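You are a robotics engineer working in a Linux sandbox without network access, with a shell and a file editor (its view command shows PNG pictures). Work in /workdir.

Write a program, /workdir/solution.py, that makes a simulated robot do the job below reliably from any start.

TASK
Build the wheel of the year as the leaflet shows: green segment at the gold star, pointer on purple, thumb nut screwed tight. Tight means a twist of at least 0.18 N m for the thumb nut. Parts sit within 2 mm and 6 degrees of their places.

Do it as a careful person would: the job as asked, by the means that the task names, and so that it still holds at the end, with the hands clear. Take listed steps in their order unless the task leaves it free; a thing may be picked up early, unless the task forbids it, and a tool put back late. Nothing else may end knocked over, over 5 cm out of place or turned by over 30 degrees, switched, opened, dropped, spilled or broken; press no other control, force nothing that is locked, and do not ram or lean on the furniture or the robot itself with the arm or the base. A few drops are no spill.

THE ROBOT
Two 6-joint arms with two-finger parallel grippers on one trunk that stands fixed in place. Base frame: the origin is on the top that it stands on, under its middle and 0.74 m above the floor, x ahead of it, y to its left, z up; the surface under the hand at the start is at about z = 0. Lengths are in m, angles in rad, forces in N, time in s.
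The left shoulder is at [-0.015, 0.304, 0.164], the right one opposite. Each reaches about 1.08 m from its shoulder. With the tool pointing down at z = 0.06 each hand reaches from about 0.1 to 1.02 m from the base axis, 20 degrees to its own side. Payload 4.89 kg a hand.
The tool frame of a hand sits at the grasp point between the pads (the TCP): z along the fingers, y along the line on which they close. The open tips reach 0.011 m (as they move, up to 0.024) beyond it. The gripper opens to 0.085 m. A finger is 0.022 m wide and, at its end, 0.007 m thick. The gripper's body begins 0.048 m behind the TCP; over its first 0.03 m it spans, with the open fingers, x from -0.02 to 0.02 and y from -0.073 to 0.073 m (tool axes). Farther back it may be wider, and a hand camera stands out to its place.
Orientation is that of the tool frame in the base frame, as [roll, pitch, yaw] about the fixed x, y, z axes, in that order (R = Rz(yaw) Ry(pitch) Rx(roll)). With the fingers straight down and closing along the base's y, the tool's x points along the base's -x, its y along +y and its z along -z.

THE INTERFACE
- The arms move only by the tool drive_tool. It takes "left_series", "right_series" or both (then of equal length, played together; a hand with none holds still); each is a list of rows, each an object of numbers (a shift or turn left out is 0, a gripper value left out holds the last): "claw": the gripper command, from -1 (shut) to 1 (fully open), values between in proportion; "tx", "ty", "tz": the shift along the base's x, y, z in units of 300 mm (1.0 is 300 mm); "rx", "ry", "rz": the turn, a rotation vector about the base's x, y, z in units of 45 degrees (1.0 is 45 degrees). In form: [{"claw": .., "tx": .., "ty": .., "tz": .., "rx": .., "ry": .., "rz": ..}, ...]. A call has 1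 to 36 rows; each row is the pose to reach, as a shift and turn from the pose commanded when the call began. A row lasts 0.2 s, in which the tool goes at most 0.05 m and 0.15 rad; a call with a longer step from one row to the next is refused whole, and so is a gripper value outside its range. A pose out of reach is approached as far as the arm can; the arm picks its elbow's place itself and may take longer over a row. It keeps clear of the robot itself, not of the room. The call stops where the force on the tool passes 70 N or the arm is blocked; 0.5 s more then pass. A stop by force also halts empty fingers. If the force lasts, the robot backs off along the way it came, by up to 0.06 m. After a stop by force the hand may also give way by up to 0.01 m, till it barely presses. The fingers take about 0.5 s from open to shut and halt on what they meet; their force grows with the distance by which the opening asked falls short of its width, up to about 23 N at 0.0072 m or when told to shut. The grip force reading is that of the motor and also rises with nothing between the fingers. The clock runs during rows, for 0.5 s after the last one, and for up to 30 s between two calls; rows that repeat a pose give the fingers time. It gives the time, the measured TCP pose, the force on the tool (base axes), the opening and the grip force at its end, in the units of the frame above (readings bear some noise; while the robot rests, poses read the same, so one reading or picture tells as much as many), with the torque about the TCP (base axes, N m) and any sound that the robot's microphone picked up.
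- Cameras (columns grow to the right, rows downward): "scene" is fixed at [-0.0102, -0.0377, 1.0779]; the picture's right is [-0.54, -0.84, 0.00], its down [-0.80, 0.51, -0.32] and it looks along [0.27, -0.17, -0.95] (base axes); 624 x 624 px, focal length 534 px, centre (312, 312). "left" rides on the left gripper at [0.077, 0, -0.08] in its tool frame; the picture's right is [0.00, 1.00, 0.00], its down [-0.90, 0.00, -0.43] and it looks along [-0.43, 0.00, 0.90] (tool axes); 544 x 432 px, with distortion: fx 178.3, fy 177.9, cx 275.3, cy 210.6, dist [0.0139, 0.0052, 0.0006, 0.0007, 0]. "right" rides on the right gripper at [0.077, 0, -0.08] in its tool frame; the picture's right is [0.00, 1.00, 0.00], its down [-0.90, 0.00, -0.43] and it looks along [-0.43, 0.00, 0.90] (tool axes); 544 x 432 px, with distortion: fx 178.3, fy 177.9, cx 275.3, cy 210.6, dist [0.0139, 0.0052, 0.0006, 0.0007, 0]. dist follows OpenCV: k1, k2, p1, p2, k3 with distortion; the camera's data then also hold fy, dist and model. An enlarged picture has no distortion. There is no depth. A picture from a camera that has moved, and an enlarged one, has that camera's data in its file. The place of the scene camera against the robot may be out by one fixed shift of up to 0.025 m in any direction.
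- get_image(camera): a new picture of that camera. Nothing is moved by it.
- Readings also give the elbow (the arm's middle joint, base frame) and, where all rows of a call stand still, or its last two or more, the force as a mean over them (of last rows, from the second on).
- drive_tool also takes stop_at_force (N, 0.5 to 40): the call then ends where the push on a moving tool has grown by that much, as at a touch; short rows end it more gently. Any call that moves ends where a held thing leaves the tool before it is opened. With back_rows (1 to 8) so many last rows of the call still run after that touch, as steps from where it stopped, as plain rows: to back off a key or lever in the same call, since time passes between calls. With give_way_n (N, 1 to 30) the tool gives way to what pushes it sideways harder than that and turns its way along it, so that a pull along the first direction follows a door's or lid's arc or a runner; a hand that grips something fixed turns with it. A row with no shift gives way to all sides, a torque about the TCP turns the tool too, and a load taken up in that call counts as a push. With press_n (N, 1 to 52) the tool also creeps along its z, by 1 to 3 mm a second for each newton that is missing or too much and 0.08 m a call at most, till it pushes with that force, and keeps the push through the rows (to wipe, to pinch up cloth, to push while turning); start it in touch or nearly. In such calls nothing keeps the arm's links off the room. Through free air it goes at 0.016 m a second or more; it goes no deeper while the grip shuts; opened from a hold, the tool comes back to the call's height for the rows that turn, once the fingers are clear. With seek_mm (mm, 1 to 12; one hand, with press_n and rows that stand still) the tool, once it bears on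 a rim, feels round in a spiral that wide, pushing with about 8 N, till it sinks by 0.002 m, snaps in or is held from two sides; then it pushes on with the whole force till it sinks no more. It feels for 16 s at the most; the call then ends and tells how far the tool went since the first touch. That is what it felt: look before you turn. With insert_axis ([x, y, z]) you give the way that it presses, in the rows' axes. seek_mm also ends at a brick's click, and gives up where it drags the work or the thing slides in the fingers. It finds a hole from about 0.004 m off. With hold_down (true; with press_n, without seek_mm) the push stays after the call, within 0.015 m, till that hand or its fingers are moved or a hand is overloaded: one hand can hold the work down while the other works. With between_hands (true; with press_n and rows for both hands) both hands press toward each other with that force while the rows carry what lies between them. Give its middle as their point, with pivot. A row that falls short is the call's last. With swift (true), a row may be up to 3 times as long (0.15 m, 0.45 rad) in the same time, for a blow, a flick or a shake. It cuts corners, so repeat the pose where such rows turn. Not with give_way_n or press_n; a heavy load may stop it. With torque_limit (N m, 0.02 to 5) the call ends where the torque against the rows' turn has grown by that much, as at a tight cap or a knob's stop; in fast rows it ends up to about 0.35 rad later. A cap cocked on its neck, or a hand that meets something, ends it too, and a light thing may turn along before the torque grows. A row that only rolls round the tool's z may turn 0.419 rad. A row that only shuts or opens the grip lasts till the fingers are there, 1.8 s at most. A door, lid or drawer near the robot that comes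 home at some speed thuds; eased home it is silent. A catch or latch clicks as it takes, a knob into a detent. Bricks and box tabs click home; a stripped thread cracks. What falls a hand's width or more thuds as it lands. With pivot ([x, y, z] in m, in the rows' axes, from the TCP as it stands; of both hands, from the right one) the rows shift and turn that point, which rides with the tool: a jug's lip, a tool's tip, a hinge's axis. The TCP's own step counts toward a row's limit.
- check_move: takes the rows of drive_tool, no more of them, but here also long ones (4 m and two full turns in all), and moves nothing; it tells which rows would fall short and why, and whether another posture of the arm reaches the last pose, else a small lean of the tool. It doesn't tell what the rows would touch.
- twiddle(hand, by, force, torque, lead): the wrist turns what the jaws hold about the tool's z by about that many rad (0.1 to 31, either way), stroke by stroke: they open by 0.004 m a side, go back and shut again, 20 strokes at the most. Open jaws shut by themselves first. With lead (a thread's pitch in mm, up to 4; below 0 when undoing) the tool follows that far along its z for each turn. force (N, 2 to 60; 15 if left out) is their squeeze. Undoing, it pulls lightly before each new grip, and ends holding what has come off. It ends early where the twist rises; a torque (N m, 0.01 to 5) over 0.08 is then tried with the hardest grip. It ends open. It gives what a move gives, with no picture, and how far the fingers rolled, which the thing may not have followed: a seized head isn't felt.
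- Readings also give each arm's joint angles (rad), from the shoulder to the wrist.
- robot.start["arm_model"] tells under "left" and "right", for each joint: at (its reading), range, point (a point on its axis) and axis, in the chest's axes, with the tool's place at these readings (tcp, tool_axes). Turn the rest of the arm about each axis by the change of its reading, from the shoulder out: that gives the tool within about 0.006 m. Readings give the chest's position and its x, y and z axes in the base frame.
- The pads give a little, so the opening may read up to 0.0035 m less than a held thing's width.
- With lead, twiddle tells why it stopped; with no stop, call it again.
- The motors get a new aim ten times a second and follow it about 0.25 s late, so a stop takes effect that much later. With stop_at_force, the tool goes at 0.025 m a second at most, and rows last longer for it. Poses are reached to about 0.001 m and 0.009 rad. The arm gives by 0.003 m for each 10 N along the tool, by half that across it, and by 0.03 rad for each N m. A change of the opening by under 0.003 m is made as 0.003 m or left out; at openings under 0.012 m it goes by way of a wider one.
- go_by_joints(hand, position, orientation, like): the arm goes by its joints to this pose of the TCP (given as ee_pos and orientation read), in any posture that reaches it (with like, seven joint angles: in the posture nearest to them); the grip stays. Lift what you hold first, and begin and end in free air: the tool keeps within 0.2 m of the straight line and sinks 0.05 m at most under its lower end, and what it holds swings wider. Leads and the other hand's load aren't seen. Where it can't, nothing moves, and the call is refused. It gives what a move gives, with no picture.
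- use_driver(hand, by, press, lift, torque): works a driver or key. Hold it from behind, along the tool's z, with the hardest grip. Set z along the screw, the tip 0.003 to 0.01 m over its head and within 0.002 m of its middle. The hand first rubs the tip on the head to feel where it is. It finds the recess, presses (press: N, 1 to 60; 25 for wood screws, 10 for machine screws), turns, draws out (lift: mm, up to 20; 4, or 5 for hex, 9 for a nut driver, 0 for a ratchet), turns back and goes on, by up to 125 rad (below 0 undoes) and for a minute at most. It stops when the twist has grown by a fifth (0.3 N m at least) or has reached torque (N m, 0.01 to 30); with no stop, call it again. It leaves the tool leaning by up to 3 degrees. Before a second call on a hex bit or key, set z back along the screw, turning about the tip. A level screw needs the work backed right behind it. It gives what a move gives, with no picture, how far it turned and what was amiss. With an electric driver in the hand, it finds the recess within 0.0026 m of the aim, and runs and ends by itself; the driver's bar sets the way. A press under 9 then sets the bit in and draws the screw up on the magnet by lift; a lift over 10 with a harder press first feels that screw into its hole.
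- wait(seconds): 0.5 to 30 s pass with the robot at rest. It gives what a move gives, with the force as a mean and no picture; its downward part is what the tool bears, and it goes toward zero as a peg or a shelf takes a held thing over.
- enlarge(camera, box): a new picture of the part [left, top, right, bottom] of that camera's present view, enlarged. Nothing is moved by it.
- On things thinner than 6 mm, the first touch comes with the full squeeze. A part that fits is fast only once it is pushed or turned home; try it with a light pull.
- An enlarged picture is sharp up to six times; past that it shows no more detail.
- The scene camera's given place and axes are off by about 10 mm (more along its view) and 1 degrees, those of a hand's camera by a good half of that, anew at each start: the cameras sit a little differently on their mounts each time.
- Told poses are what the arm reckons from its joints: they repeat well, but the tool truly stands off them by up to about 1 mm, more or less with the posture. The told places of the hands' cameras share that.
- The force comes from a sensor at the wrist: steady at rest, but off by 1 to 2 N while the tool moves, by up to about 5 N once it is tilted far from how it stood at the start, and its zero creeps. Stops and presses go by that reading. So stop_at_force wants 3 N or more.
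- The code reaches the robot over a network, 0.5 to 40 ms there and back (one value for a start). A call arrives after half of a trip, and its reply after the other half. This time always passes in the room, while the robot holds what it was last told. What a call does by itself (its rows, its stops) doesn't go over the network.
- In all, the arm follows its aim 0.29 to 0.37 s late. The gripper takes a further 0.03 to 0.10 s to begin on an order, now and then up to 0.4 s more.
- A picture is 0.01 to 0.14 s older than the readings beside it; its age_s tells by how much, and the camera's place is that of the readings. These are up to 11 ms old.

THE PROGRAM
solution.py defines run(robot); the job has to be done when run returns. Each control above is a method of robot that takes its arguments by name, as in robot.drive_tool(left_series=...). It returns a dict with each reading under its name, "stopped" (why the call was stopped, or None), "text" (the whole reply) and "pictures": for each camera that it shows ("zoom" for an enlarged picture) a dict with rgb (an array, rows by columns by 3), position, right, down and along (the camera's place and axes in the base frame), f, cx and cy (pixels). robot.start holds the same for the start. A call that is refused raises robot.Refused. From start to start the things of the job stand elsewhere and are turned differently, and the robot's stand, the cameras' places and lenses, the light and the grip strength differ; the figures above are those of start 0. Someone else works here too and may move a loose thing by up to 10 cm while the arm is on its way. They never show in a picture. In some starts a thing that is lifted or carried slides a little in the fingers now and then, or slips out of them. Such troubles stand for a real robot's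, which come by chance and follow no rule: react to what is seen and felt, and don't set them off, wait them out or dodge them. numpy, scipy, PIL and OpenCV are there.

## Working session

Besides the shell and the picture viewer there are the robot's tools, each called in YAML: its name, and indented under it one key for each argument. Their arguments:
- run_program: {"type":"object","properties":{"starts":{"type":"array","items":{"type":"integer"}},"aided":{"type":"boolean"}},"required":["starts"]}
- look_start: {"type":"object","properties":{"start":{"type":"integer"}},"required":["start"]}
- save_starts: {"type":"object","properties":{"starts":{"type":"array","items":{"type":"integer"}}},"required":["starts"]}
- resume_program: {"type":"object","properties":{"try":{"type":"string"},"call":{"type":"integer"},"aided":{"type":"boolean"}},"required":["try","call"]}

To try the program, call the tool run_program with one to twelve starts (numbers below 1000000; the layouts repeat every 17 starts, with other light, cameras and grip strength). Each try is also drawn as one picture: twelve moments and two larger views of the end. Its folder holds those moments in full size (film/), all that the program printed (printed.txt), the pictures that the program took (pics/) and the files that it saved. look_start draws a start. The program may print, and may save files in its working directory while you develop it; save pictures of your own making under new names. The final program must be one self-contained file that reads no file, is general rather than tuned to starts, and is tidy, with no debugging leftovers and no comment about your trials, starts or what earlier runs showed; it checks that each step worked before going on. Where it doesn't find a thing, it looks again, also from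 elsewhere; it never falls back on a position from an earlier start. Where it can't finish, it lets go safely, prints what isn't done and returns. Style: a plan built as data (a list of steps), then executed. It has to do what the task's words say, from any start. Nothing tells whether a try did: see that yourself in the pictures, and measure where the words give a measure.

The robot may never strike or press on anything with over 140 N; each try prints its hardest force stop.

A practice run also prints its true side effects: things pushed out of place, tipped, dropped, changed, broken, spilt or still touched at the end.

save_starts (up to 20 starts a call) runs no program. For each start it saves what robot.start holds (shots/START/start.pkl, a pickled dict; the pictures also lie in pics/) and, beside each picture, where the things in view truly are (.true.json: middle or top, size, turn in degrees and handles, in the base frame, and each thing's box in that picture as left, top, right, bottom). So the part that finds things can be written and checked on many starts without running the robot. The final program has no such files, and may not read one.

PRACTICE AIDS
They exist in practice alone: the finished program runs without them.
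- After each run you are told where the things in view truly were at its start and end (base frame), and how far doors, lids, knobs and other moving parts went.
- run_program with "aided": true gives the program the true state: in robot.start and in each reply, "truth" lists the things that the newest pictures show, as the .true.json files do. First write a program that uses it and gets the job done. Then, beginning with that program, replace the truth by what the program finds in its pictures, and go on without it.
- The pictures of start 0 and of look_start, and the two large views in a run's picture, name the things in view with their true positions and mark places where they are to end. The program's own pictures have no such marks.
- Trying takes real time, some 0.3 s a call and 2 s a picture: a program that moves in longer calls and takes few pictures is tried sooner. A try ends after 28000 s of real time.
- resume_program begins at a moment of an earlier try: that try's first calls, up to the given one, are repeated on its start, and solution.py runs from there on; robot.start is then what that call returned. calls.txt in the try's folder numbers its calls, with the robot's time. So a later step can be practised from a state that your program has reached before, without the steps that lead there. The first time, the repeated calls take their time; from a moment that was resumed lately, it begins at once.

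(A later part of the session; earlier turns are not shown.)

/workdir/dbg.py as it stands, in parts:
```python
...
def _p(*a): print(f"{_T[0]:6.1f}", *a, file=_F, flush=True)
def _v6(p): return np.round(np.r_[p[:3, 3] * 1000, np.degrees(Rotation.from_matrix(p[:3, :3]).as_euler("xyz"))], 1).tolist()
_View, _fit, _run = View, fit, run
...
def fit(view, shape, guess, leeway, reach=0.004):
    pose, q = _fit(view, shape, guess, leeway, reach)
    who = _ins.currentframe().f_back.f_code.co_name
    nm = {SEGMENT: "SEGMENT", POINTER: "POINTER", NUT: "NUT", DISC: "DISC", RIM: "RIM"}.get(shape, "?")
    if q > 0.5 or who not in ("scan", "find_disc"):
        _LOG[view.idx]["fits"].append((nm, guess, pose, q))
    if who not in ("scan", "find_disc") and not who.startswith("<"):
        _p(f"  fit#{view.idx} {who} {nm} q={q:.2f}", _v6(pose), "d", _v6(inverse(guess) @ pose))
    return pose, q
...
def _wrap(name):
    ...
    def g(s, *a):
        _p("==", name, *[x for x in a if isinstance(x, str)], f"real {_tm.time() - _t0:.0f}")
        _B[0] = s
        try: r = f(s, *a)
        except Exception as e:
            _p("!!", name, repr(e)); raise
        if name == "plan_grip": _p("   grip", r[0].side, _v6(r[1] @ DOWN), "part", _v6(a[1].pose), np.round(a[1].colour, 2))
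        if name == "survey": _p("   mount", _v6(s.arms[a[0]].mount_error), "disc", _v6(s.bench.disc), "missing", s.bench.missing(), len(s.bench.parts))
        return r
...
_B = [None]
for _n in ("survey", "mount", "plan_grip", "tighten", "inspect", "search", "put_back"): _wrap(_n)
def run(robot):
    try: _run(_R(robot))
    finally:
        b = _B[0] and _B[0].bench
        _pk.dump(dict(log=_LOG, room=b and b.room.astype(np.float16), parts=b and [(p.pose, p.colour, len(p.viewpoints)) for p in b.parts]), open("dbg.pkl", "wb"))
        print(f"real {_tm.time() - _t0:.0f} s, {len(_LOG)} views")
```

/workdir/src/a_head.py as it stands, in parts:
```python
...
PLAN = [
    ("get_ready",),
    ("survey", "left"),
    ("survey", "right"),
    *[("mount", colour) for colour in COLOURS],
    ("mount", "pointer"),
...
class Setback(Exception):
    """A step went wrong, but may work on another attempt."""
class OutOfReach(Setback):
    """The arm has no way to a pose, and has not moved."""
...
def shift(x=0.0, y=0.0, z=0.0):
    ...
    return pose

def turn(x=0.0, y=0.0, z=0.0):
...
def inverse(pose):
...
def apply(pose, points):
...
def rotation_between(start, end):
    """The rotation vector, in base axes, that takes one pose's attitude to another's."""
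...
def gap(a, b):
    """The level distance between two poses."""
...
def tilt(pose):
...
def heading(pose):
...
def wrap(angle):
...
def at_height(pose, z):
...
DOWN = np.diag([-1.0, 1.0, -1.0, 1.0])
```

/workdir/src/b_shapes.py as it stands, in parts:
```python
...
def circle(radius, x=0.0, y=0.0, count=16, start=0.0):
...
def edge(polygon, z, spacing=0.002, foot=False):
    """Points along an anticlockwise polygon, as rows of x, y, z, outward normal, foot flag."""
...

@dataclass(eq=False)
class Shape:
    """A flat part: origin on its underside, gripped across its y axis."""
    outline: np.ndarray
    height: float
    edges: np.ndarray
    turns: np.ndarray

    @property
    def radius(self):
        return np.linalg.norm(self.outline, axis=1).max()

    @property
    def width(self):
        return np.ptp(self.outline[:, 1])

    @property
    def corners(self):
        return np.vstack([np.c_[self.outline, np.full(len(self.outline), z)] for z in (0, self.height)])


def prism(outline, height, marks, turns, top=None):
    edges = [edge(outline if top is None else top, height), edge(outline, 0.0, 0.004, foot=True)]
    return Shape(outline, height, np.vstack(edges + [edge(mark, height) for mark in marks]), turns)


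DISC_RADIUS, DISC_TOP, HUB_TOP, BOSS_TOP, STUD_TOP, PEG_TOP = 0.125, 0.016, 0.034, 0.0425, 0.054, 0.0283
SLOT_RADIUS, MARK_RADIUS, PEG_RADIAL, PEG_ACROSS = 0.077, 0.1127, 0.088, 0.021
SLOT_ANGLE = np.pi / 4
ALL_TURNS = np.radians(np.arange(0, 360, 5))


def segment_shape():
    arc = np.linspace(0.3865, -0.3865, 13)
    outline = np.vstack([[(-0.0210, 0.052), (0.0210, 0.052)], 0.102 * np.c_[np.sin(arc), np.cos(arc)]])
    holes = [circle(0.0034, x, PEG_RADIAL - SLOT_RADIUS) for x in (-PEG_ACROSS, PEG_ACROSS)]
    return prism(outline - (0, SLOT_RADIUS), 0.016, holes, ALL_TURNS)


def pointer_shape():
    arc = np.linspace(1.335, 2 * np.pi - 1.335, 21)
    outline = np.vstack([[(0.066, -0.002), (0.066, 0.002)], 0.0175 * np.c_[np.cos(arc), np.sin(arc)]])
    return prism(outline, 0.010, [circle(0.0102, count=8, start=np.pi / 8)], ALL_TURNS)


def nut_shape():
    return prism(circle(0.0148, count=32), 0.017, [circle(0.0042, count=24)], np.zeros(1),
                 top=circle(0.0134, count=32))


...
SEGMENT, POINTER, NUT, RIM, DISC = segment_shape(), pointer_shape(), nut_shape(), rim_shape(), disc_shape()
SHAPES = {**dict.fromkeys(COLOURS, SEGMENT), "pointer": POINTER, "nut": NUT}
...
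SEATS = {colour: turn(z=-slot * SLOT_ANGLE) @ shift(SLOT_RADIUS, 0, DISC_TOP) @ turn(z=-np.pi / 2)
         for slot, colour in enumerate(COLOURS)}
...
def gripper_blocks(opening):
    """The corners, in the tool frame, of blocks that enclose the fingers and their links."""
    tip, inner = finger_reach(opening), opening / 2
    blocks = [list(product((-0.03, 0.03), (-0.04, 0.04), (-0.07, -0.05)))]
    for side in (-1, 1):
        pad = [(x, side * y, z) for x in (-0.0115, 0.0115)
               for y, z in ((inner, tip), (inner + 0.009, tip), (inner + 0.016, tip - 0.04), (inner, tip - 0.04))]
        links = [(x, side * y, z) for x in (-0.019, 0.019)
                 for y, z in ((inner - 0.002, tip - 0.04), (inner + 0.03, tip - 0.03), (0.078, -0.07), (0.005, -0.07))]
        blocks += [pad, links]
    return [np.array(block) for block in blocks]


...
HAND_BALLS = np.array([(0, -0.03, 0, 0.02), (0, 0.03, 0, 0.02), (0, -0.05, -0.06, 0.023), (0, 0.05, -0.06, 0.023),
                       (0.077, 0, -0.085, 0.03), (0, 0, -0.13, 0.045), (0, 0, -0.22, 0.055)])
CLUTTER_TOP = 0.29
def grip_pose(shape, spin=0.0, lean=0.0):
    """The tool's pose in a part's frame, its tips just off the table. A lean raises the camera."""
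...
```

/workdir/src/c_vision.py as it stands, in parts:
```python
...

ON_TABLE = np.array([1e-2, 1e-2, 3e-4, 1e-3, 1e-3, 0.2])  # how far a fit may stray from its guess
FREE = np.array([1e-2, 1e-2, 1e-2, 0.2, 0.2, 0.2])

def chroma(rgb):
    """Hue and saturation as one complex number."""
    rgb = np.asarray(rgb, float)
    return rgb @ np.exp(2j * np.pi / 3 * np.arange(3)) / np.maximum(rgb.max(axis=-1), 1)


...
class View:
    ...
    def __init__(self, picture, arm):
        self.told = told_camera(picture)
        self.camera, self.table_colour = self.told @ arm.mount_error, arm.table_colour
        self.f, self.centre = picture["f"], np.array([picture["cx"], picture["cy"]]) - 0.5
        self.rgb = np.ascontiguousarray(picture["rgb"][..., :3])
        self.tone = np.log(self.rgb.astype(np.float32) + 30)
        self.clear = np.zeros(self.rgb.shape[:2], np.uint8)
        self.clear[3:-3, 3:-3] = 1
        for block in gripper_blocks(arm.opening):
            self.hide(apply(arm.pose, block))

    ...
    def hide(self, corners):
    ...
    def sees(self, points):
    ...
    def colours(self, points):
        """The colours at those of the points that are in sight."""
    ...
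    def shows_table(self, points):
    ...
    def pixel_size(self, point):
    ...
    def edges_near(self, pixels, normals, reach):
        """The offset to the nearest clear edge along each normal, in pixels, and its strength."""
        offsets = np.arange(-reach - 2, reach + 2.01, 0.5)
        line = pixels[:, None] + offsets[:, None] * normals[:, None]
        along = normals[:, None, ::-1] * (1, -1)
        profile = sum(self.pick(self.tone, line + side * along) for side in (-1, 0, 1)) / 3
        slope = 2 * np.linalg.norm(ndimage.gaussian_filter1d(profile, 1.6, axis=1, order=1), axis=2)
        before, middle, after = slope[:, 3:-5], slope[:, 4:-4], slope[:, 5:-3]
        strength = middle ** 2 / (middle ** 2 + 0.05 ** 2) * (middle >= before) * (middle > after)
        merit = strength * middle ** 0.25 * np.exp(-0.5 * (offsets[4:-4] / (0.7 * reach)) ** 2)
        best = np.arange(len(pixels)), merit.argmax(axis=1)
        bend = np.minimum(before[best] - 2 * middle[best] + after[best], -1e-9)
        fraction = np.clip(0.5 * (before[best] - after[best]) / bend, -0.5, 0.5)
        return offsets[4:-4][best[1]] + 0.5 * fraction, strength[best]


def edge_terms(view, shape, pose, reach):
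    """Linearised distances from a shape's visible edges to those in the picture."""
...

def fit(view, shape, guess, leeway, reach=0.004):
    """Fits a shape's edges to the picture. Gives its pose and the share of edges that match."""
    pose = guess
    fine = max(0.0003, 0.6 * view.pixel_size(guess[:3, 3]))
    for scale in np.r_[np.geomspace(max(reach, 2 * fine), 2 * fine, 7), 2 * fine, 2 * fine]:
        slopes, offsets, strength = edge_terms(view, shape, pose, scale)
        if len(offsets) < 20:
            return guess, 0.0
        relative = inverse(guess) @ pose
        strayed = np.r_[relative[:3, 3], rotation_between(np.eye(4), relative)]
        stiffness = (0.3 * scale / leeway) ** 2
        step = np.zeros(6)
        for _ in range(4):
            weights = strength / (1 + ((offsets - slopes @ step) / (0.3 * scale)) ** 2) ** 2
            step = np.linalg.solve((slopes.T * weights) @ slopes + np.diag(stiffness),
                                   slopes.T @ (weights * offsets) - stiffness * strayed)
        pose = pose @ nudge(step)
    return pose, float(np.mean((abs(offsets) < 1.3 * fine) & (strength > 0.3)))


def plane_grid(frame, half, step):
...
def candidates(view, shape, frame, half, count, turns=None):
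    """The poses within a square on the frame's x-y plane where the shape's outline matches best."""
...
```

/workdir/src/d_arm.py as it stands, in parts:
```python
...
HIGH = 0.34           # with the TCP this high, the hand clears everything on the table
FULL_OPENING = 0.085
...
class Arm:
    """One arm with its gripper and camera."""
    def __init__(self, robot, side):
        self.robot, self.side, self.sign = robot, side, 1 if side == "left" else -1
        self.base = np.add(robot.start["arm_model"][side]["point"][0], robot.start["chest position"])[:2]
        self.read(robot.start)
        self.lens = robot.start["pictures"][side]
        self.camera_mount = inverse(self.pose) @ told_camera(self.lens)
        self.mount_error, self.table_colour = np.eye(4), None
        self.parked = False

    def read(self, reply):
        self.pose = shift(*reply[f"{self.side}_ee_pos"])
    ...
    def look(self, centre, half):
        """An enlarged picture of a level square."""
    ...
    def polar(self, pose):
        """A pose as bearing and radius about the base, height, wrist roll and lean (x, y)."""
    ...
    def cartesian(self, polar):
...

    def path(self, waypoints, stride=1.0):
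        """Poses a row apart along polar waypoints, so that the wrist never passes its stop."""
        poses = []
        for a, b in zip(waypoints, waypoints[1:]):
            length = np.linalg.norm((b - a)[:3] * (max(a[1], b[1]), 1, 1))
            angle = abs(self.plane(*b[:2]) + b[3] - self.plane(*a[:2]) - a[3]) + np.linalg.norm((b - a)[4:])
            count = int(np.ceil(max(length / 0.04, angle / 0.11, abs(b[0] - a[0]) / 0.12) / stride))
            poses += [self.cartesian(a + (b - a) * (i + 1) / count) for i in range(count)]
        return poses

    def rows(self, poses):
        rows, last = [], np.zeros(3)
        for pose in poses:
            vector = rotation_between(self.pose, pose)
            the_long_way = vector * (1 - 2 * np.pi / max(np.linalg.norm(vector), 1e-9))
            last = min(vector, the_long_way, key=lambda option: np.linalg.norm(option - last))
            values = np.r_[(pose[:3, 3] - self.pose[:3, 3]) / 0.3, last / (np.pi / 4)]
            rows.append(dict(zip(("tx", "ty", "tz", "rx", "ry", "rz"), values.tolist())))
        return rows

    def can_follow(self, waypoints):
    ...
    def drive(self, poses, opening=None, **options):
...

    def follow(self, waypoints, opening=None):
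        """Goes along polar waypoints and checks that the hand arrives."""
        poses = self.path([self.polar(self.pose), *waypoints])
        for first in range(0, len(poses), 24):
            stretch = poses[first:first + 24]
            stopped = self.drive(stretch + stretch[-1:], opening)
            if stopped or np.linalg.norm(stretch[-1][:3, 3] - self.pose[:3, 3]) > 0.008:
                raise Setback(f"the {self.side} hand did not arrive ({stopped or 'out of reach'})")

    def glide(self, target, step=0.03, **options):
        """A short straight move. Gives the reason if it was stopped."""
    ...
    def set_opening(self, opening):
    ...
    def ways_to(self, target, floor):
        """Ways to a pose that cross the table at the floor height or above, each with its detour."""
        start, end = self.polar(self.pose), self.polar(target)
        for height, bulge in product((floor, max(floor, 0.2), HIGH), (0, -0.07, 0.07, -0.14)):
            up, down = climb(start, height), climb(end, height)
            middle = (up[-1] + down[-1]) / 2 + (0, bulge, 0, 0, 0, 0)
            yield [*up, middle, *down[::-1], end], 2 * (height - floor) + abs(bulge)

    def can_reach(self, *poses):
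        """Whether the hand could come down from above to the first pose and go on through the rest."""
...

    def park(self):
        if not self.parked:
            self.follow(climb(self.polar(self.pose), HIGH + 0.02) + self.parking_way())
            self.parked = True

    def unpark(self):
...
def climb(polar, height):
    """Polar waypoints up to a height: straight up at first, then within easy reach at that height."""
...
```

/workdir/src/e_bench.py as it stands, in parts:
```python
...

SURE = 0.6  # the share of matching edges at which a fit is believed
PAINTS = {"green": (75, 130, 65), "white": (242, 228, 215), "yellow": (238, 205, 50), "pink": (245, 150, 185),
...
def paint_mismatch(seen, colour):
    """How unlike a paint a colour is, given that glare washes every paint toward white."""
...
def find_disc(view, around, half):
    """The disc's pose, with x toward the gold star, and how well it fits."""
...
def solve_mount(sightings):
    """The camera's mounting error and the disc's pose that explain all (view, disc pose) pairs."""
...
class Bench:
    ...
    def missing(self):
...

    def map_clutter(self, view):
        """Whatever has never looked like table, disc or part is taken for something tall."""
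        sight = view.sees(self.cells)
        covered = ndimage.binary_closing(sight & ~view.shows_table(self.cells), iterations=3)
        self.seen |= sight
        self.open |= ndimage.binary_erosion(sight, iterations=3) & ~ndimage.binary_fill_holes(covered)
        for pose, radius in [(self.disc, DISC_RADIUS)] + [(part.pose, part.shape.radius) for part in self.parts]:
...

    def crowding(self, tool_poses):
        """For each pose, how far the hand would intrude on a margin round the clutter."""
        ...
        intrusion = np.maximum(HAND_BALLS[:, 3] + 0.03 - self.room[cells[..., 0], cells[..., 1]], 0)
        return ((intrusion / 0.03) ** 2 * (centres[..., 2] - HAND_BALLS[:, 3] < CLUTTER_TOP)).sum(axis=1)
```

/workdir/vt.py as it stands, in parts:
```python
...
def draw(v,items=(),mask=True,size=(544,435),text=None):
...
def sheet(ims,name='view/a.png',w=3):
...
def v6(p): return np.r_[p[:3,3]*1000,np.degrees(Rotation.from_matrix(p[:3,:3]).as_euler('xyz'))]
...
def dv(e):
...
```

```bash
cd /workdir && python3 - <<'EOF'
def sub(p,*pairs):
    s=open(p).read()
    for a,b in pairs:
        assert a in s,(p,a)
        s=s.replace(a,b)
    open(p,'w').write(s)
sub('src/b_shapes.py',
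("circle(0.0034, x, PEG","circle(0.0033, x, PEG"),
("0.0175 * np.c_[np.cos(arc), np.sin(arc)]])\n    return prism(outline, 0.010, [circle(0.0102, count=8, start=np.pi / 8)], ALL_TURNS)",
 "np.c_[0.0176 * np.cos(arc), 0.0178 * np.sin(arc)]])\n    edges = [edge(outline, 0.010), edge(circle(0.0101, count=8, start=np.pi / 8), 0.010)]\n    return Shape(outline, 0.010, np.vstack(edges), ALL_TURNS)"),
('''def prism(outline, height, marks, turns, top=None):
    edges = [edge(outline if top is None else top, height), edge(outline, 0.0, 0.004, foot=True)]
    return Shape(outline, height, np.vstack(edges + [edge(mark, height) for mark in marks]), turns)


''',''),
('''    holes = [circle(0.0033, x, PEG_RADIAL - SLOT_RADIUS) for x in (-PEG_ACROSS, PEG_ACROSS)]
    return prism(outline - (0, SLOT_RADIUS), 0.016, holes, ALL_TURNS)''',
'''    outline -= 0, SLOT_RADIUS
    holes = [edge(circle(0.0033, x, PEG_RADIAL - SLOT_RADIUS), 0.016) for x in (-PEG_ACROSS, PEG_ACROSS)]
    edges = [edge(outline, 0.016), edge(outline, 0.0002, 0.004, foot=True), *holes]
    return Shape(outline, 0.016, np.vstack(edges), ALL_TURNS)'''),
('''    return prism(circle(0.0148, count=32), 0.017, [circle(0.0042, count=24)], np.zeros(1),
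                 top=circle(0.0134, count=32))''',
'''    edges = [edge(circle(0.01345, count=32), 0.017), edge(circle(0.0146, count=32), 0.0, 0.004, foot=True),
             edge(circle(0.0042, count=24), 0.017)]
    return Shape(circle(0.0148, count=32), 0.017, np.vstack(edges), np.zeros(1))'''),
("for y, z in ((inner, tip), (inner + 0.009, tip), (inner + 0.016, tip - 0.04), (inner, tip - 0.04))]",
 "for y, z in ((inner, tip), (inner + 0.009, tip), (inner + 0.016, tip - 0.04), (inner, tip - 0.04))]"),
("(0.078, -0.07), (0.005, -0.07))]","(0.078, -0.07), (0.012, -0.07))]"),
("list(product((-0.03, 0.03), (-0.04, 0.04), (-0.07, -0.05)))","list(product((-0.02, 0.02), (-0.04, 0.04), (-0.07, -0.056)))"),
)
sub('src/c_vision.py',
('''        profile = sum(self.pick(self.tone, line + side * along) for side in (-1, 0, 1)) / 3
''','''        profile = sum(self.pick(self.level, line + side * along) for side in (-1, 0, 1))
        profile /= profile.mean(axis=1, keepdims=True)
'''),
("        self.tone = np.log(self.rgb.astype(np.float32) + 30)\n","        self.level = self.rgb.astype(np.float32) + 30\n        self.tone = np.log(self.level)\n"),
('''def fit(view, shape, guess, leeway, reach=0.004):
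    """Fits a shape's edges to the picture.''','''def fit(views, shape, guess, leeway, reach=0.004):
    """Fits a shape's edges to the pictures.'''),
("0.6 * view.pixel_size(guess[:3, 3]))","0.6 * min(view.pixel_size(guess[:3, 3]) for view in views))"),
("edge_terms(view, shape, pose, scale)","map(np.concatenate, zip(*(edge_terms(v, shape, pose, scale) for v in views)))"),
('''ON_TABLE = np.array([1e-2, 1e-2, 3e-4, 1e-3, 1e-3, 0.2])  # how far a fit may stray from its guess
''','''# How far a fit may stray from its guess: three shifts and three turns in the part's frame.
IN_PLANE = np.array([1e-2, 1e-2, 3e-5, 1e-4, 1e-4, 0.2])
IN_FINGERS = np.array([1e-2, 1e-2, 1e-2, 1e-3, 0.2, 0.2])
'''),
)
s=open('src/e_bench.py').read()
s=s.replace("fit(view,","fit([view],").replace("ON_TABLE","IN_PLANE")
a=s.index("@dataclass(eq=False)\nclass Part"); b=s.index("    def map_clutter")
s=s[:a]+'''@dataclass(eq=False)
class Part:
    shape: Shape
    pose: np.ndarray
    colour: complex = 0j
    evidence: dict = field(default_factory=dict)
    mounted: bool = False

    def seen(self, view, pose, quality):
        """Records a sighting. Of the colours seen, the least washed-out is kept."""
        outline = self.shape.outline
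        face = view.colours(apply(pose, np.c_[0.7 * outline, np.full(len(outline), self.shape.height)]))
        if len(face):
            self.colour = max(self.colour, chroma(np.median(face, axis=0)), key=abs)
        self.evidence[tuple(view.told[:3, 3].round(2))] = quality
        self.pose = pose

    @property
    def certainty(self):
        """Above 1 for a real part. The nut's plain outline has to be seen from two places."""
        return sum(self.evidence.values()) / (1.1 if self.shape is NUT else 0.8)


class Bench:
    """The disc, the parts, and the footprint of everything else on the table."""
    CELL = 0.005

    def __init__(self):
        self.disc = np.eye(4)
        self.parts = []
        self.axis, self.cells = plane_grid(np.eye(4), 1.0, self.CELL)
        self.seen, self.open = np.zeros((2, *self.cells.shape[:2]), bool)
        self.room = np.ones(self.seen.shape)

    def seat(self, name):
        return self.disc @ SEATS[name]

    def move_disc(self, pose):
        for part in self.parts:
            if part.mounted:
                part.pose = pose @ inverse(self.disc) @ part.pose
        self.disc = pose

    def fit_disc(self, view):
        """Brings the disc's pose up to date from a close picture. Tells whether it is still there."""
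        for part in self.parts:
            if part.mounted:
                view.hide(apply(part.pose, part.shape.corners))
        fits = [fit([view], DISC, self.disc, IN_PLANE, reach) for reach in (0.002, 0.004, 0.008)]
        pose, quality = max(fits, key=lambda result: result[1])
        if quality > FAIR:
            self.move_disc(pose)
        return quality > FAIR

    def part(self, name):
        """The part of this name, or None. The segments are named all together, by their colours."""
        alike = [part for part in self.parts if part.shape is SHAPES[name] and part.certainty > 1]
        if name not in COLOURS:
            return max(alike, key=lambda part: part.certainty, default=None)
        costs = [[paint_mismatch(part.colour, colour) for part in alike] for colour in COLOURS]
        return {COLOURS[i]: alike[j] for i, j in zip(*linear_sum_assignment(costs)) if costs[i][j] < 0.35}.get(name)

    def known_at(self, shape, pose):
        return next((part for part in self.parts
                     if part.shape is shape and np.linalg.norm(part.pose[:3, 3] - pose[:3, 3]) < 0.012), None)

    def add(self, shape, pose):
        self.parts.append(Part(shape, pose))
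        return self.parts[-1]

    def scan(self, view, centre, half):
        """Records the parts that lie on the bare table within a square."""
        for shape in (SEGMENT, POINTER, NUT):
            rim = edge(shape.outline, shape.height / 2)
            ring = rim[:, :3] + 0.015 * rim[:, 3:6]
            for guess in candidates(view, shape, centre, half, 8):
                pose, quality = fit([view], shape, guess, IN_PLANE)
                around = apply(pose, ring)
                if quality > SURE and view.sees(around).mean() > 0.7 and view.shows_table(around).mean() > 0.5:
                    (self.known_at(shape, pose) or self.add(shape, pose)).seen(view, pose, quality)

    def scan_for_stray(self, views, shape, centre, half):
        """Looks in several pictures for an unknown part that may lie aslant, on top of anything."""
        slants = [turn()] + [turn(*circle(0.3, count=4)[i]) for i in range(4)]
        fits = []
        for view, height in product(views[-2:], (0.0, 0.018, 0.034)):
            for guess in candidates(view, shape, at_height(centre, height), half, 6):
                if not self.known_at(shape, guess):
                    rough = [fit([view], shape, guess @ slant, FREE, 0.006) for slant in slants]
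                    fits.append(fit(views, shape, max(rough, key=lambda result: result[1])[0], FREE, 0.008))
        fits = [(pose, quality) for pose, quality in fits if pose[2, 3] > -0.003 and not self.known_at(shape, pose)]
        pose, quality = max(fits, key=lambda result: result[1], default=(centre, 0))
        if quality > SURE:
            if pose[2, 3] < 0.003 and tilt(pose) < 0.06:
                pose = shift(*pose[:2, 3]) @ turn(z=heading(pose))
            part = self.add(shape, pose)
            for view in views:
                part.seen(view, pose, quality)
        return quality > SURE

'''+s[b:]
s=s.replace("SURE = 0.6  # the share of matching edges at which a fit is believed","SURE, FAIR = 0.6, 0.45  # shares of matching edges: to believe a new find, and to confirm an old one")
s=s.replace('''        return ((intrusion / 0.03) ** 2 * (centres[..., 2] - HAND_BALLS[:, 3] < CLUTTER_TOP)).sum(axis=1)
''','''        return ((intrusion / 0.03) ** 2 * (centres[..., 2] - HAND_BALLS[:, 3] < CLUTTER_TOP)).sum(axis=1)

    def hits_stud(self, part_poses):
        return any(gap(pose, self.disc) < 0.062 and pose[2, 3] < STUD_TOP + 0.002 for pose in part_poses)
''')
open('src/e_bench.py','w').write(s)

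s=open('src/d_arm.py').read()
a=s.index("    def path("); b=s.index("    def rows(")
s=s[:a]+'''    def path(self, waypoints, stride=1.0):
        """Poses a row apart along polar waypoints, so that the wrist never passes its stop."""
        poses = []
        for a, b in zip(waypoints, waypoints[1:]):
            samples = [self.cartesian(polar) for polar in np.linspace(a, b, 9)]
            length = max(np.linalg.norm(q[:3, 3] - p[:3, 3]) for p, q in zip(samples, samples[1:]))
            angle = max(np.linalg.norm(rotation_between(p, q)) for p, q in zip(samples, samples[1:]))
            rows = 8 * max(length / (0.024 if self.laden else 0.045), angle / 0.135)
            poses += [self.cartesian(polar) for polar in np.linspace(a, b, int(np.ceil(rows / stride)) + 1)[1:]]
        return poses

'''+s[b:]
s=s.replace("range(0, len(poses), 24)","range(0, len(poses), 34)").replace("first + 24","first + 34")
s=s.replace("        self.parked = False\n\n    def read","        self.parked = self.laden = False\n\n    def read")
s=s.replace("product((floor, max(floor, 0.2), HIGH), (0, -0.07, 0.07, -0.14))","product((floor, floor + 0.02, 0.2, HIGH), (0, -0.07, 0.07, -0.14))")
s=s.replace("2 * (height - floor) + abs(bulge)","4 * abs(height - floor) + abs(bulge)")
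s=s.replace('''    def park(self):''','''    def stand_aside(self):
        """Clears the middle of the table."""
        here = self.polar(self.pose)
        aside = np.array([-self.sign * 0.1, 0.33, HIGH + 0.02, np.clip(here[3], -2.5, 2.5), 0, 0])
        if not self.parked and abs(here - aside).max() > 0.03:
            self.follow([*climb(here, HIGH + 0.02), aside])

    def park(self):
        """Clears the arm's own side of the table as well."""''')
s=s.replace('''    def follow(self, waypoints, opening=None):''','''    def follow(self, waypoints):''').replace("self.drive(stretch + stretch[-1:], opening)","self.drive(stretch + stretch[-1:])")
open('src/d_arm.py','w').write(s)
EOF
cat > src/f_job.py <<'EOF'


# ---------------------------------------------------------------- the job

ATTEMPTS = 8
CARRY_HEIGHT = 0.042  # of a carried part's underside
HOVER = {SEGMENT: 0.021, POINTER: 0.024, NUT: 0.009}  # above its seat, where a part is lined up
TWIST, PITCH = 0.28, 0.00125

# Where the hands look from, for the left arm: x, y, yaw. The right arm's are mirrored.
LOOKOUTS = ((0.38, 0.04, 0.0), (0.40, 0.38, 1.4), (0.22, -0.25, -1.5))
MORE_LOOKOUTS = ((0.28, 0.22, 2.2), (0.48, 0.25, 0.3), (0.42, 0.55, 0.6), (0.30, -0.34, -0.4), (0.25, 0.0, 2.0))
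# Yaw and offsets from the disc's middle for the pictures that calibrate a camera.
CALIBRATION = ((1.0, 0.02, 0.04, 0.14), (0.3, 0.02, -0.05, 0.11), (-0.4, 0.03, 0.05, 0.12), (-1.0, 0.02, -0.04, 0.15),
               (0.0, 0.02, 0.0, 0.2))


@dataclass
class Load:
    """A part in the fingers: its pose in the tool frame, and the tool's pose when it took it."""
    part: Part
    hold: np.ndarray
    origin: np.ndarray


class Builder:
    def __init__(self, robot):
        self.robot = robot
        self.arms = {side: Arm(robot, side) for side in ("left", "right")}
        self.arm = self.arms["left"]
        self.bench = Bench()
        self.tried_grips = []
        self.load = None

    # ---- getting about

    def get_ready(self):
        for arm in sorted(self.arms.values(), key=lambda arm: abs(arm.pose[1, 3])):
            arm.stand_aside()

    def work_with(self, arm, place=None):
        """Makes room for an arm to work at a place, or anywhere."""
        other = self.arms["right" if arm.side == "left" else "left"]
        if place is None or other.sign * place[1, 3] > 0.13:
            if not other.parked and not arm.parked:
                arm.stand_aside()
            other.park()
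        other.stand_aside()
        arm.unpark()
        self.arm = arm

    def travel(self, target):
        """Goes to a pose by the lowest, shortest way that is in reach and clear of the clutter."""
        arm, load = self.arm, self.load
        floor = max(CARRY_HEIGHT - (target @ load.hold)[2, 3], 0) + target[2, 3] if load else 0.11
        usual = self.bench.crowding([arm.pose, target]).max()

        def cost(option):
            way, detour = option
            crossing = arm.path(way[1:4]) or [target]
            hits_stud = bool(load) and self.bench.hits_stud([pose @ load.hold for pose in crossing])
            return np.maximum(self.bench.crowding(crossing) - usual, 0).sum() + detour + 100 * hits_stud

        for way, _ in sorted(arm.ways_to(target, floor), key=cost):
            if arm.can_follow(way):
                return arm.follow(way)
        raise OutOfReach(f"the {arm.side} arm has no way to {target[:3, 3].round(2)}")

    def visit(self, poses):
        """Goes to each of the poses that is in reach, and yields there."""
        for pose in poses:
            try:
                self.travel(pose)
            except OutOfReach:
                continue
            yield pose

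    # ---- looking

    def lookouts(self, places):
        return [shift(x, self.arm.sign * y, HIGH) @ turn(z=self.arm.sign * yaw) @ DOWN for x, y, yaw in places]

    def sight_disc(self):
        for pose in self.visit(self.lookouts(LOOKOUTS + MORE_LOOKOUTS)):
            below = shift(*apply(pose, (0.05, 0, 0))[:2])
            view = self.arm.look(below, 0.28)
            disc, quality = find_disc(view, below, 0.22)
            if quality > FAIR:
                return view, disc
        raise Setback("the disc is not to be seen")

    def calibrate(self):
        arm = self.arm
        arm.mount_error = np.eye(4)
        view, disc = self.sight_disc()
        around = apply(disc, np.c_[circle(DISC_RADIUS + 0.02, count=90), np.zeros(90)])
        arm.table_colour = chroma(np.median(view.colours(around), axis=0))
        sightings = [(view, disc)]
        middle = shift(*disc[:2, 3])
        for _ in self.visit([middle @ turn(z=yaw) @ shift(*offset) @ DOWN for yaw, *offset in CALIBRATION]):
            arm.mount_error, disc = solve_mount(sightings)
            view = arm.look(middle, 0.13)
            seen, quality = find_disc(view, disc, 0.03)
            if quality > SURE and gap(seen, disc) < 0.02 and abs(wrap(heading(seen) - heading(disc))) < 0.1:
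                sightings.append((view, seen))
            if len(sightings) == 5:
                break
        if len(sightings) < 4:
            raise Setback(f"too few clear pictures to calibrate the {arm.side} camera")
        arm.mount_error, self.bench.disc = solve_mount(sightings)

    def look_both_ways(self):
        for across in (-0.16, 0.16):
            centre = shift(*apply(self.arm.pose, (0.04, across, 0))[:2])
            view = self.arm.look(centre, 0.19)
            self.bench.scan(view, centre, 0.24)
            self.bench.map_clutter(view)

    def survey(self, side):
        self.work_with(self.arms[side])
        self.calibrate()
        for _ in self.visit(self.lookouts(LOOKOUTS)):
            self.look_both_ways()

    def search(self, name):
        """Looks over the whole table until the part is found."""
        for arm in sorted(self.arms.values(), key=lambda arm: arm is not self.arm):
            self.work_with(arm)
            for _ in self.visit(self.lookouts(MORE_LOOKOUTS + LOOKOUTS)):
                self.look_both_ways()
                if self.bench.part(name):
                    return
        raise Setback(f"the {name} part is not to be seen")

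    def find_again(self, part, place):
        """Forgets a part that is not where it was thought to be, and looks for it round a place."""
        self.bench.parts.remove(part)
        centre = shift(*place[:2, 3])
        yaw = heading(self.arm.pose @ DOWN)
        yaw -= 0.5 * self.arm.polar(self.arm.pose)[3]
        above = [centre @ turn(z=yaw + spin) @ shift(0.02, 0, 0.2) @ DOWN for spin in (0.6, -0.6, -1.7, 1.7, 2.8)]
        above = [pose if self.bench.crowding([pose])[0] < 0.5 else at_height(pose, HIGH) for pose in above]
        views = []
        for _ in self.visit(above):
            views.append(self.arm.look(centre, 0.14))
            if len(views) > 1 and self.bench.scan_for_stray(views, part.shape, centre, 0.13):
                return

    def check_place(self, part):
        """Looks at a loose part from close by, and brings its pose up to date."""
        view = self.arm.look(part.pose, 0.06)
        pose, quality = fit([view], part.shape, part.pose, IN_PLANE)
        if quality < FAIR:
            self.find_again(part, part.pose)
            raise Setback("the part was not where it had been seen")
        part.seen(view, pose, quality)

    # ---- handling

    def plan_grip(self, name, part):
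        """Brings out an arm that can take the part and seat it, and gives the grip for that."""
        seat = self.bench.seat(name)
        spins = np.arange(8) * np.pi / 4 if part.shape is NUT else (0, np.pi)
        leans = (0,) if part.shape is NUT else np.radians([0, 15, 30, 42])

        def strain(arm):
            radius = arm.polar(part.pose @ DOWN)[1]
            return max(radius - 0.85, 0.26 - radius, 0), radius

        def cost(choice):
            poses = [place @ grip_pose(part.shape, *choice) for place in (part.pose, seat)]
            rolls = sum(self.arm.polar(pose)[3] ** 2 for pose in poses)
            tried = self.tried_grips.count((name, self.arm.side, choice))
            return self.bench.crowding(poses).sum() + 10 * choice[1] + 0.02 * rolls + 0.5 * tried

        for arm in sorted(self.arms.values(), key=strain):
            self.work_with(arm, part.pose)
            for choice in sorted(product(spins, leans), key=cost):
                grip = grip_pose(part.shape, *choice)
                if all(arm.can_reach(shift(z=0.065) @ place @ grip, place @ grip) for place in (part.pose, seat)):
                    self.tried_grips.append((name, arm.side, choice))
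                    return grip
        raise Setback(f"neither arm reaches the {name} part")

    def pick(self, name, part):
        grip = self.plan_grip(name, part)
        arm, shape = self.arm, part.shape
        self.travel(shift(z=0.065) @ part.pose @ grip)
        self.check_place(part)
        arm.glide(part.pose @ shift(z=shape.height + 0.005) @ grip, opening=shape.width + 0.016)
        self.check_place(part)
        if self.bench.part(name) is not part:
            raise Setback(f"from close by, this is not the {name} part")
        arm.glide(part.pose @ grip, 0.004, stop_at_force=5)
        if (inverse(part.pose) @ arm.pose)[2, 3] - grip[2, 3] > shape.height - 0.007:
            arm.glide(shift(z=0.05) @ arm.pose)
            raise Setback("the fingers met something on the way down")
        arm.set_opening(0)
        self.load, arm.laden = Load(part, inverse(arm.pose) @ part.pose, arm.pose), True
        if abs(arm.opening - shape.width) > 0.004:
            raise Setback("the fingers did not close on the part as they should")

    def let_go(self):
        arm = self.arm
        arm.set_opening(arm.opening + 0.012)
        self.load, arm.laden = None, False
        arm.glide(shift(z=0.06) @ arm.pose)

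    def clear_hand(self):
        """After a setback: puts a held part back where it was taken from, or finds a dropped one."""
        arm, load = self.arm, self.load
        if load and arm.opening < 0.008:
            self.load, arm.laden = None, False
            arm.glide(shift(z=0.05) @ arm.pose, opening=FULL_OPENING)
            self.find_again(load.part, arm.pose)
        elif load:
            if gap(arm.pose, load.origin) > 0.003:
                self.travel(shift(z=0.025) @ load.origin)
            arm.glide(load.origin, 0.002, stop_at_force=4)
            self.let_go()

    def line_up(self, name):
        """Brings the held part exactly above its seat, by seeing both in one picture."""
        arm, load, shape = self.arm, self.load, self.load.part.shape
        for _ in range(4):
            view = arm.look(shift(*(arm.pose[:3, 3] + self.bench.disc[:3, 3]) / 2), 0.1)
            fits = [fit([view], shape, arm.pose @ load.hold, FREE if shape is NUT else IN_FINGERS, reach) for reach in (0.002, 0.006, 0.012)]
            held, quality = max(fits, key=lambda result: result[1])
            if quality < FAIR:
                raise Setback("the part is not seen in the fingers")
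            load.hold = inverse(arm.pose) @ held
            view.hide(apply(held, shape.corners))
            if not self.bench.fit_disc(view):
                self.bench.move_disc(self.sight_disc()[1])
                raise Setback("the disc was not where it had been seen")
            goal = shift(z=HOVER[shape]) @ self.bench.seat(name)
            if gap(held, goal) < 0.0012 and np.linalg.norm(rotation_between(held, goal)) < 0.03:
                return
            arm.glide(goal @ inverse(load.hold))

    def lower_home(self, name, feel):
        """Lowers the part onto its seat. Tells whether it went all the way."""
        arm, seat, hold = self.arm, self.bench.seat(name), self.load.hold
        upper = {SEGMENT: 0.0175, POINTER: 0.011, NUT: 0.0055}[self.load.part.shape]
        arm.drive([shift(z=z) @ seat @ inverse(hold) for z in np.r_[upper, np.arange(upper, -0.004, -0.002)]], stop_at_force=5)
        if (arm.pose @ hold)[2, 3] - seat[2, 3] > 0.0028 and feel:
            arm.drive([arm.pose] * 3, press_n=12, seek_mm=2, insert_axis=[0, 0, -1])
        if arm.opening < 0.008:
            raise Setback("the part slipped from the fingers")
        return (arm.pose @ hold)[2, 3] - seat[2, 3] < 0.0028

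    def place(self, name):
        arm, load = self.arm, self.load
        hover = shift(z=HOVER[load.part.shape])
        self.travel(hover @ self.bench.seat(name) @ inverse(load.hold))
        for attempt in range(3):
            self.line_up(name)
            if self.lower_home(name, feel=attempt > 0):
                return
            arm.glide(at_height(arm.pose, (hover @ self.bench.seat(name) @ inverse(load.hold))[2, 3]), 0.01)
        raise Setback(f"the {name} part does not go onto its seat")

    def is_seated(self, view, name, seat):
        pose, quality = fit([view], SHAPES[name], seat, IN_PLANE, 0.002)
        return quality > FAIR and gap(pose, seat) < 0.0018 and np.linalg.norm(rotation_between(seat, pose)) < 0.08

    def turn_nut(self, angle):
        reply = self.robot.twiddle(hand=self.arm.side, by=angle, force=15, torque=TWIST, lead=1000 * PITCH)
        return self.arm.read(reply)

    def mount(self, name):
        self.clear_hand()
        for needed in COLOURS if name in COLOURS else (name,):
            if not self.bench.part(needed):
                self.search(needed)
        part = self.bench.part(name)
        self.pick(name, part)
        self.place(name)
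        part.pose = self.bench.seat(name)
        if part.shape is NUT:
            self.turn_nut(2 * np.pi)
            part.pose = shift(z=-PITCH) @ part.pose
        self.let_go()
        if not self.is_seated(self.arm.look(part.pose, 0.06), name, part.pose):
            self.find_again(part, part.pose)
            raise Setback(f"the {name} part is not seated")
        part.mounted = True

    def tighten(self):
        arm, nut = self.arm, self.bench.part("nut")
        self.check_place(nut)
        grip = shift(*nut.pose[:3, 3]) @ turn(z=heading(arm.pose @ DOWN)) @ grip_pose(NUT)
        arm.glide(shift(z=0.02) @ grip)
        arm.glide(grip, 0.004, stop_at_force=5)
        for _ in range(4):
            reply = self.turn_nut(14)
            if reply["stopped"]:
                break
        self.let_go()

    def inspect(self):
        self.travel(shift(*self.bench.disc[:2, 3], 0.17) @ shift(0.04) @ DOWN)
        view = self.arm.look(self.bench.disc, 0.11)
        for name in SHAPES:
            self.is_seated(view, name, self.bench.seat(name) if name != "nut" else self.bench.disc @ shift(z=0.044))
        self.arm.stand_aside()


def run(robot):
    builder = Builder(robot)
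    for index, (step, *arguments) in enumerate(PLAN):
        for _ in range(ATTEMPTS):
            try:
                getattr(builder, step)(*arguments)
                break
            except (Setback, robot.Refused) as setback:
                print(step, *arguments, "-", setback)
        else:
            print("Not done:", ", ".join(" ".join(item) for item in PLAN[index:]))
            return
    print("The wheel is built.")
EOF
python3 - <<'EOF'
s=open('/workdir/dbg.py').read()
s=s.replace('''def fit(view, shape, guess, leeway, reach=0.004):
    pose, q = _fit(view, shape, guess, leeway, reach)
    who = _ins.currentframe().f_back.f_code.co_name
''','''def fit(views, shape, guess, leeway, reach=0.004):
    pose, q = _fit(views, shape, guess, leeway, reach); view = views[-1]
    fr = _ins.currentframe().f_back
    while fr.f_code.co_name.startswith("<"): fr = fr.f_back
    who = fr.f_code.co_name
''').replace('''who not in ("scan", "find_disc")''','''who not in ("scan", "find_disc", "scan_for_stray")''')
s=s.replace('''_p("   grip", r[0].side, _v6(r[1] @ DOWN)''','''_p("   grip", s.arm.side, _v6(r @ DOWN)''').replace('''"missing", s.bench.missing()''','''"missing", [n for n in SHAPES if not s.bench.part(n)]''')
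s=s.replace('"search", "put_back")','"search", "find_again")').replace("len(p.viewpoints)","p.certainty")
s=s.replace('''        return r
    setattr''','''        if name == "find_again": _p("   last part", _v6(s.bench.parts[-1].pose), s.bench.parts[-1].evidence)
        return r
    setattr''')
s=s.replace("def run(robot):","ATTEMPTS = 4\ndef run(robot):")
open('/workdir/dbg.py','w').write(s)
EOF
./build.sh
cat > t7.py <<'EOF'
from vt import *
L=load('010')['log']
for i in (179,185,200,135):
    v=dv(L[i]); F=L[i]['fits']; sh=globals()[F[0][0]]
    R=[fit([v],sh,F[0][1],IN_FINGERS,r) for r in (.002,.006,.012)]; print(i,[(v6(r[0]),round(r[1],2)) for r in R])
    v.hide(apply(R[0][0],sh.corners)); B=Bench(); B.disc=F[1][1]
    for n in COLOURS[:{179:6,185:6,200:8,135:1}[i]]: B.add(SEGMENT,B.seat(n)).mounted=True
    print(B.fit_disc(v),v6(B.disc),[round(fit([v],DISC,F[1][1],IN_PLANE,r)[1],2) for r in (.002,.004,.008)])
B=Bench()
for i,e in enumerate(L[:24]):
    if e['tag']=='look_round':
        v=dv(e); B.disc=shift(.34,-.005); c=shift(*apply(e['tool'],(0.04,-.16 if (L[i+1]['tool']==e['tool']).all() else .16,0))[:2]); B.scan(v,c,.24)
for n in SHAPES:
    p=B.part(n); print(n,p and (v6(p.pose)[:2],np.array(list(p.evidence.values())),np.round(p.colour,2)))
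print(len(B.parts))
# strays
t=time.time(); B=Bench(); B.disc=shift(.34,-.005)@turn(z=np.radians(-3.7)); i0=[i for i,e in enumerate(L) if e['tag']=='lose'][2:]; print(i0)
print(B.scan_for_stray([dv(L[i]) for i in i0[:2]],POINTER,shift(.34,0),.13),B.parts and (v6(B.parts[-1].pose),B.parts[-1].evidence),time.time()-t)
sheet([draw(dv(L[i])) for i in (135,179,200,134,199,i0[0])])
EOF
python3 t7.py
```

```text
1082 solution.py
179 [(array([344.32,  72.32,  34.57,  -0.26,  -0.53,  -3.92]), 1.0), (array([344.32,  72.32,  34.57,  -0.26,  -0.53,  -3.92]), 1.0), (array([344.32,  72.32,  34.57,  -0.26,  -0.53,  -3.91]), 1.0)]
True [340.45  -5.11  -0.31  -0.16  -0.07  -4.  ] [0.23, 0.66, 0.65]
185 [(array([344.25,  72.49,  34.46,  -0.09,  -0.6 ,  -4.08]), 0.99), (array([344.25,  72.49,  34.46,  -0.09,  -0.6 ,  -4.08]), 0.99), (array([344.25,  72.49,  34.46,  -0.09,  -0.59,  -4.08]), 0.99)]
True [340.16  -5.11  -0.31  -0.16  -0.07  -4.04] [0.28, 0.55, 0.55]
200 [(array([338.38,  -4.93,  57.92,  -0.01,   0.66,  40.19]), 0.86), (array([338.38,  -4.93,  57.92,  -0.01,   0.66,  40.18]), 0.86), (array([338.37,  -4.94,  57.93,  -0.01,   0.67,  40.18]), 0.86)]
True [338.62  -4.2   -0.04  -0.05  -0.09  -4.  ] [0.87, 0.87, 0.87]
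135 [(array([ 390.86,  -63.27,   36.26,   -0.04,    0.25, -138.85]), 0.86), (array([ 390.86,  -63.27,   36.26,   -0.04,    0.25, -138.85]), 0.86), (array([ 390.86,  -63.27,   36.26,   -0.04,    0.25, -138.85]), 0.86)]
True [339.02  -4.63   0.07  -0.03  -0.07  -3.68] [0.24, 0.66, 0.65]
green (array([ 147.83, -160.63]), array([1.  , 0.92]), np.complex128(-0.15+0.2j))
white (array([331.64, 371.17]), array([0.96, 0.63, 1.  ]), np.complex128(0.01+0.03j))
yellow (array([ 358.51, -320.05]), array([0.87, 0.81, 0.99, 1.  , 0.95]), np.complex128(0.48+0.6j))
pink (array([247.68, 206.29]), array([0.92, 0.91, 0.98, 0.94]), np.complex128(0.25-0.11j))
orange (array([393.16, 183.22]), array([0.98, 0.98, 0.99, 0.9 ]), np.complex128(0.64+0.26j))
red (array([ 168.58, -277.33]), array([0.93, 0.95, 0.91]), np.complex128(0.72-0.01j))
blue (array([117.01, 277.01]), array([1.  , 0.97]), np.complex128(-0.44-0.39j))
purple (array([ 364.36, -211.07]), array([0.95, 0.94, 0.99, 1.  , 0.99]), np.complex128(0.03-0.5j))
pointer (array([510.21, 298.88]), array([0.93, 0.91]), np.complex128(0.04-0.03j))
nut (array([ 457.15, -242.39]), array([0.71, 0.94, 0.96, 1.  , 0.95]), np.complex128(0.5+0.43j))
10
[270, 271, 272, 273, 274]
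True (array([340.26,  -4.9 ,  32.9 ,   2.21,  -0.89,  40.45]), {(np.float64(0.31), np.float64(-0.04), np.float64(0.3)): 0.9166666666666666, (np.float64(0.37), np.float64(-0.04), np.float64(0.3)): 0.9166666666666666}) 2.824049234390259
```

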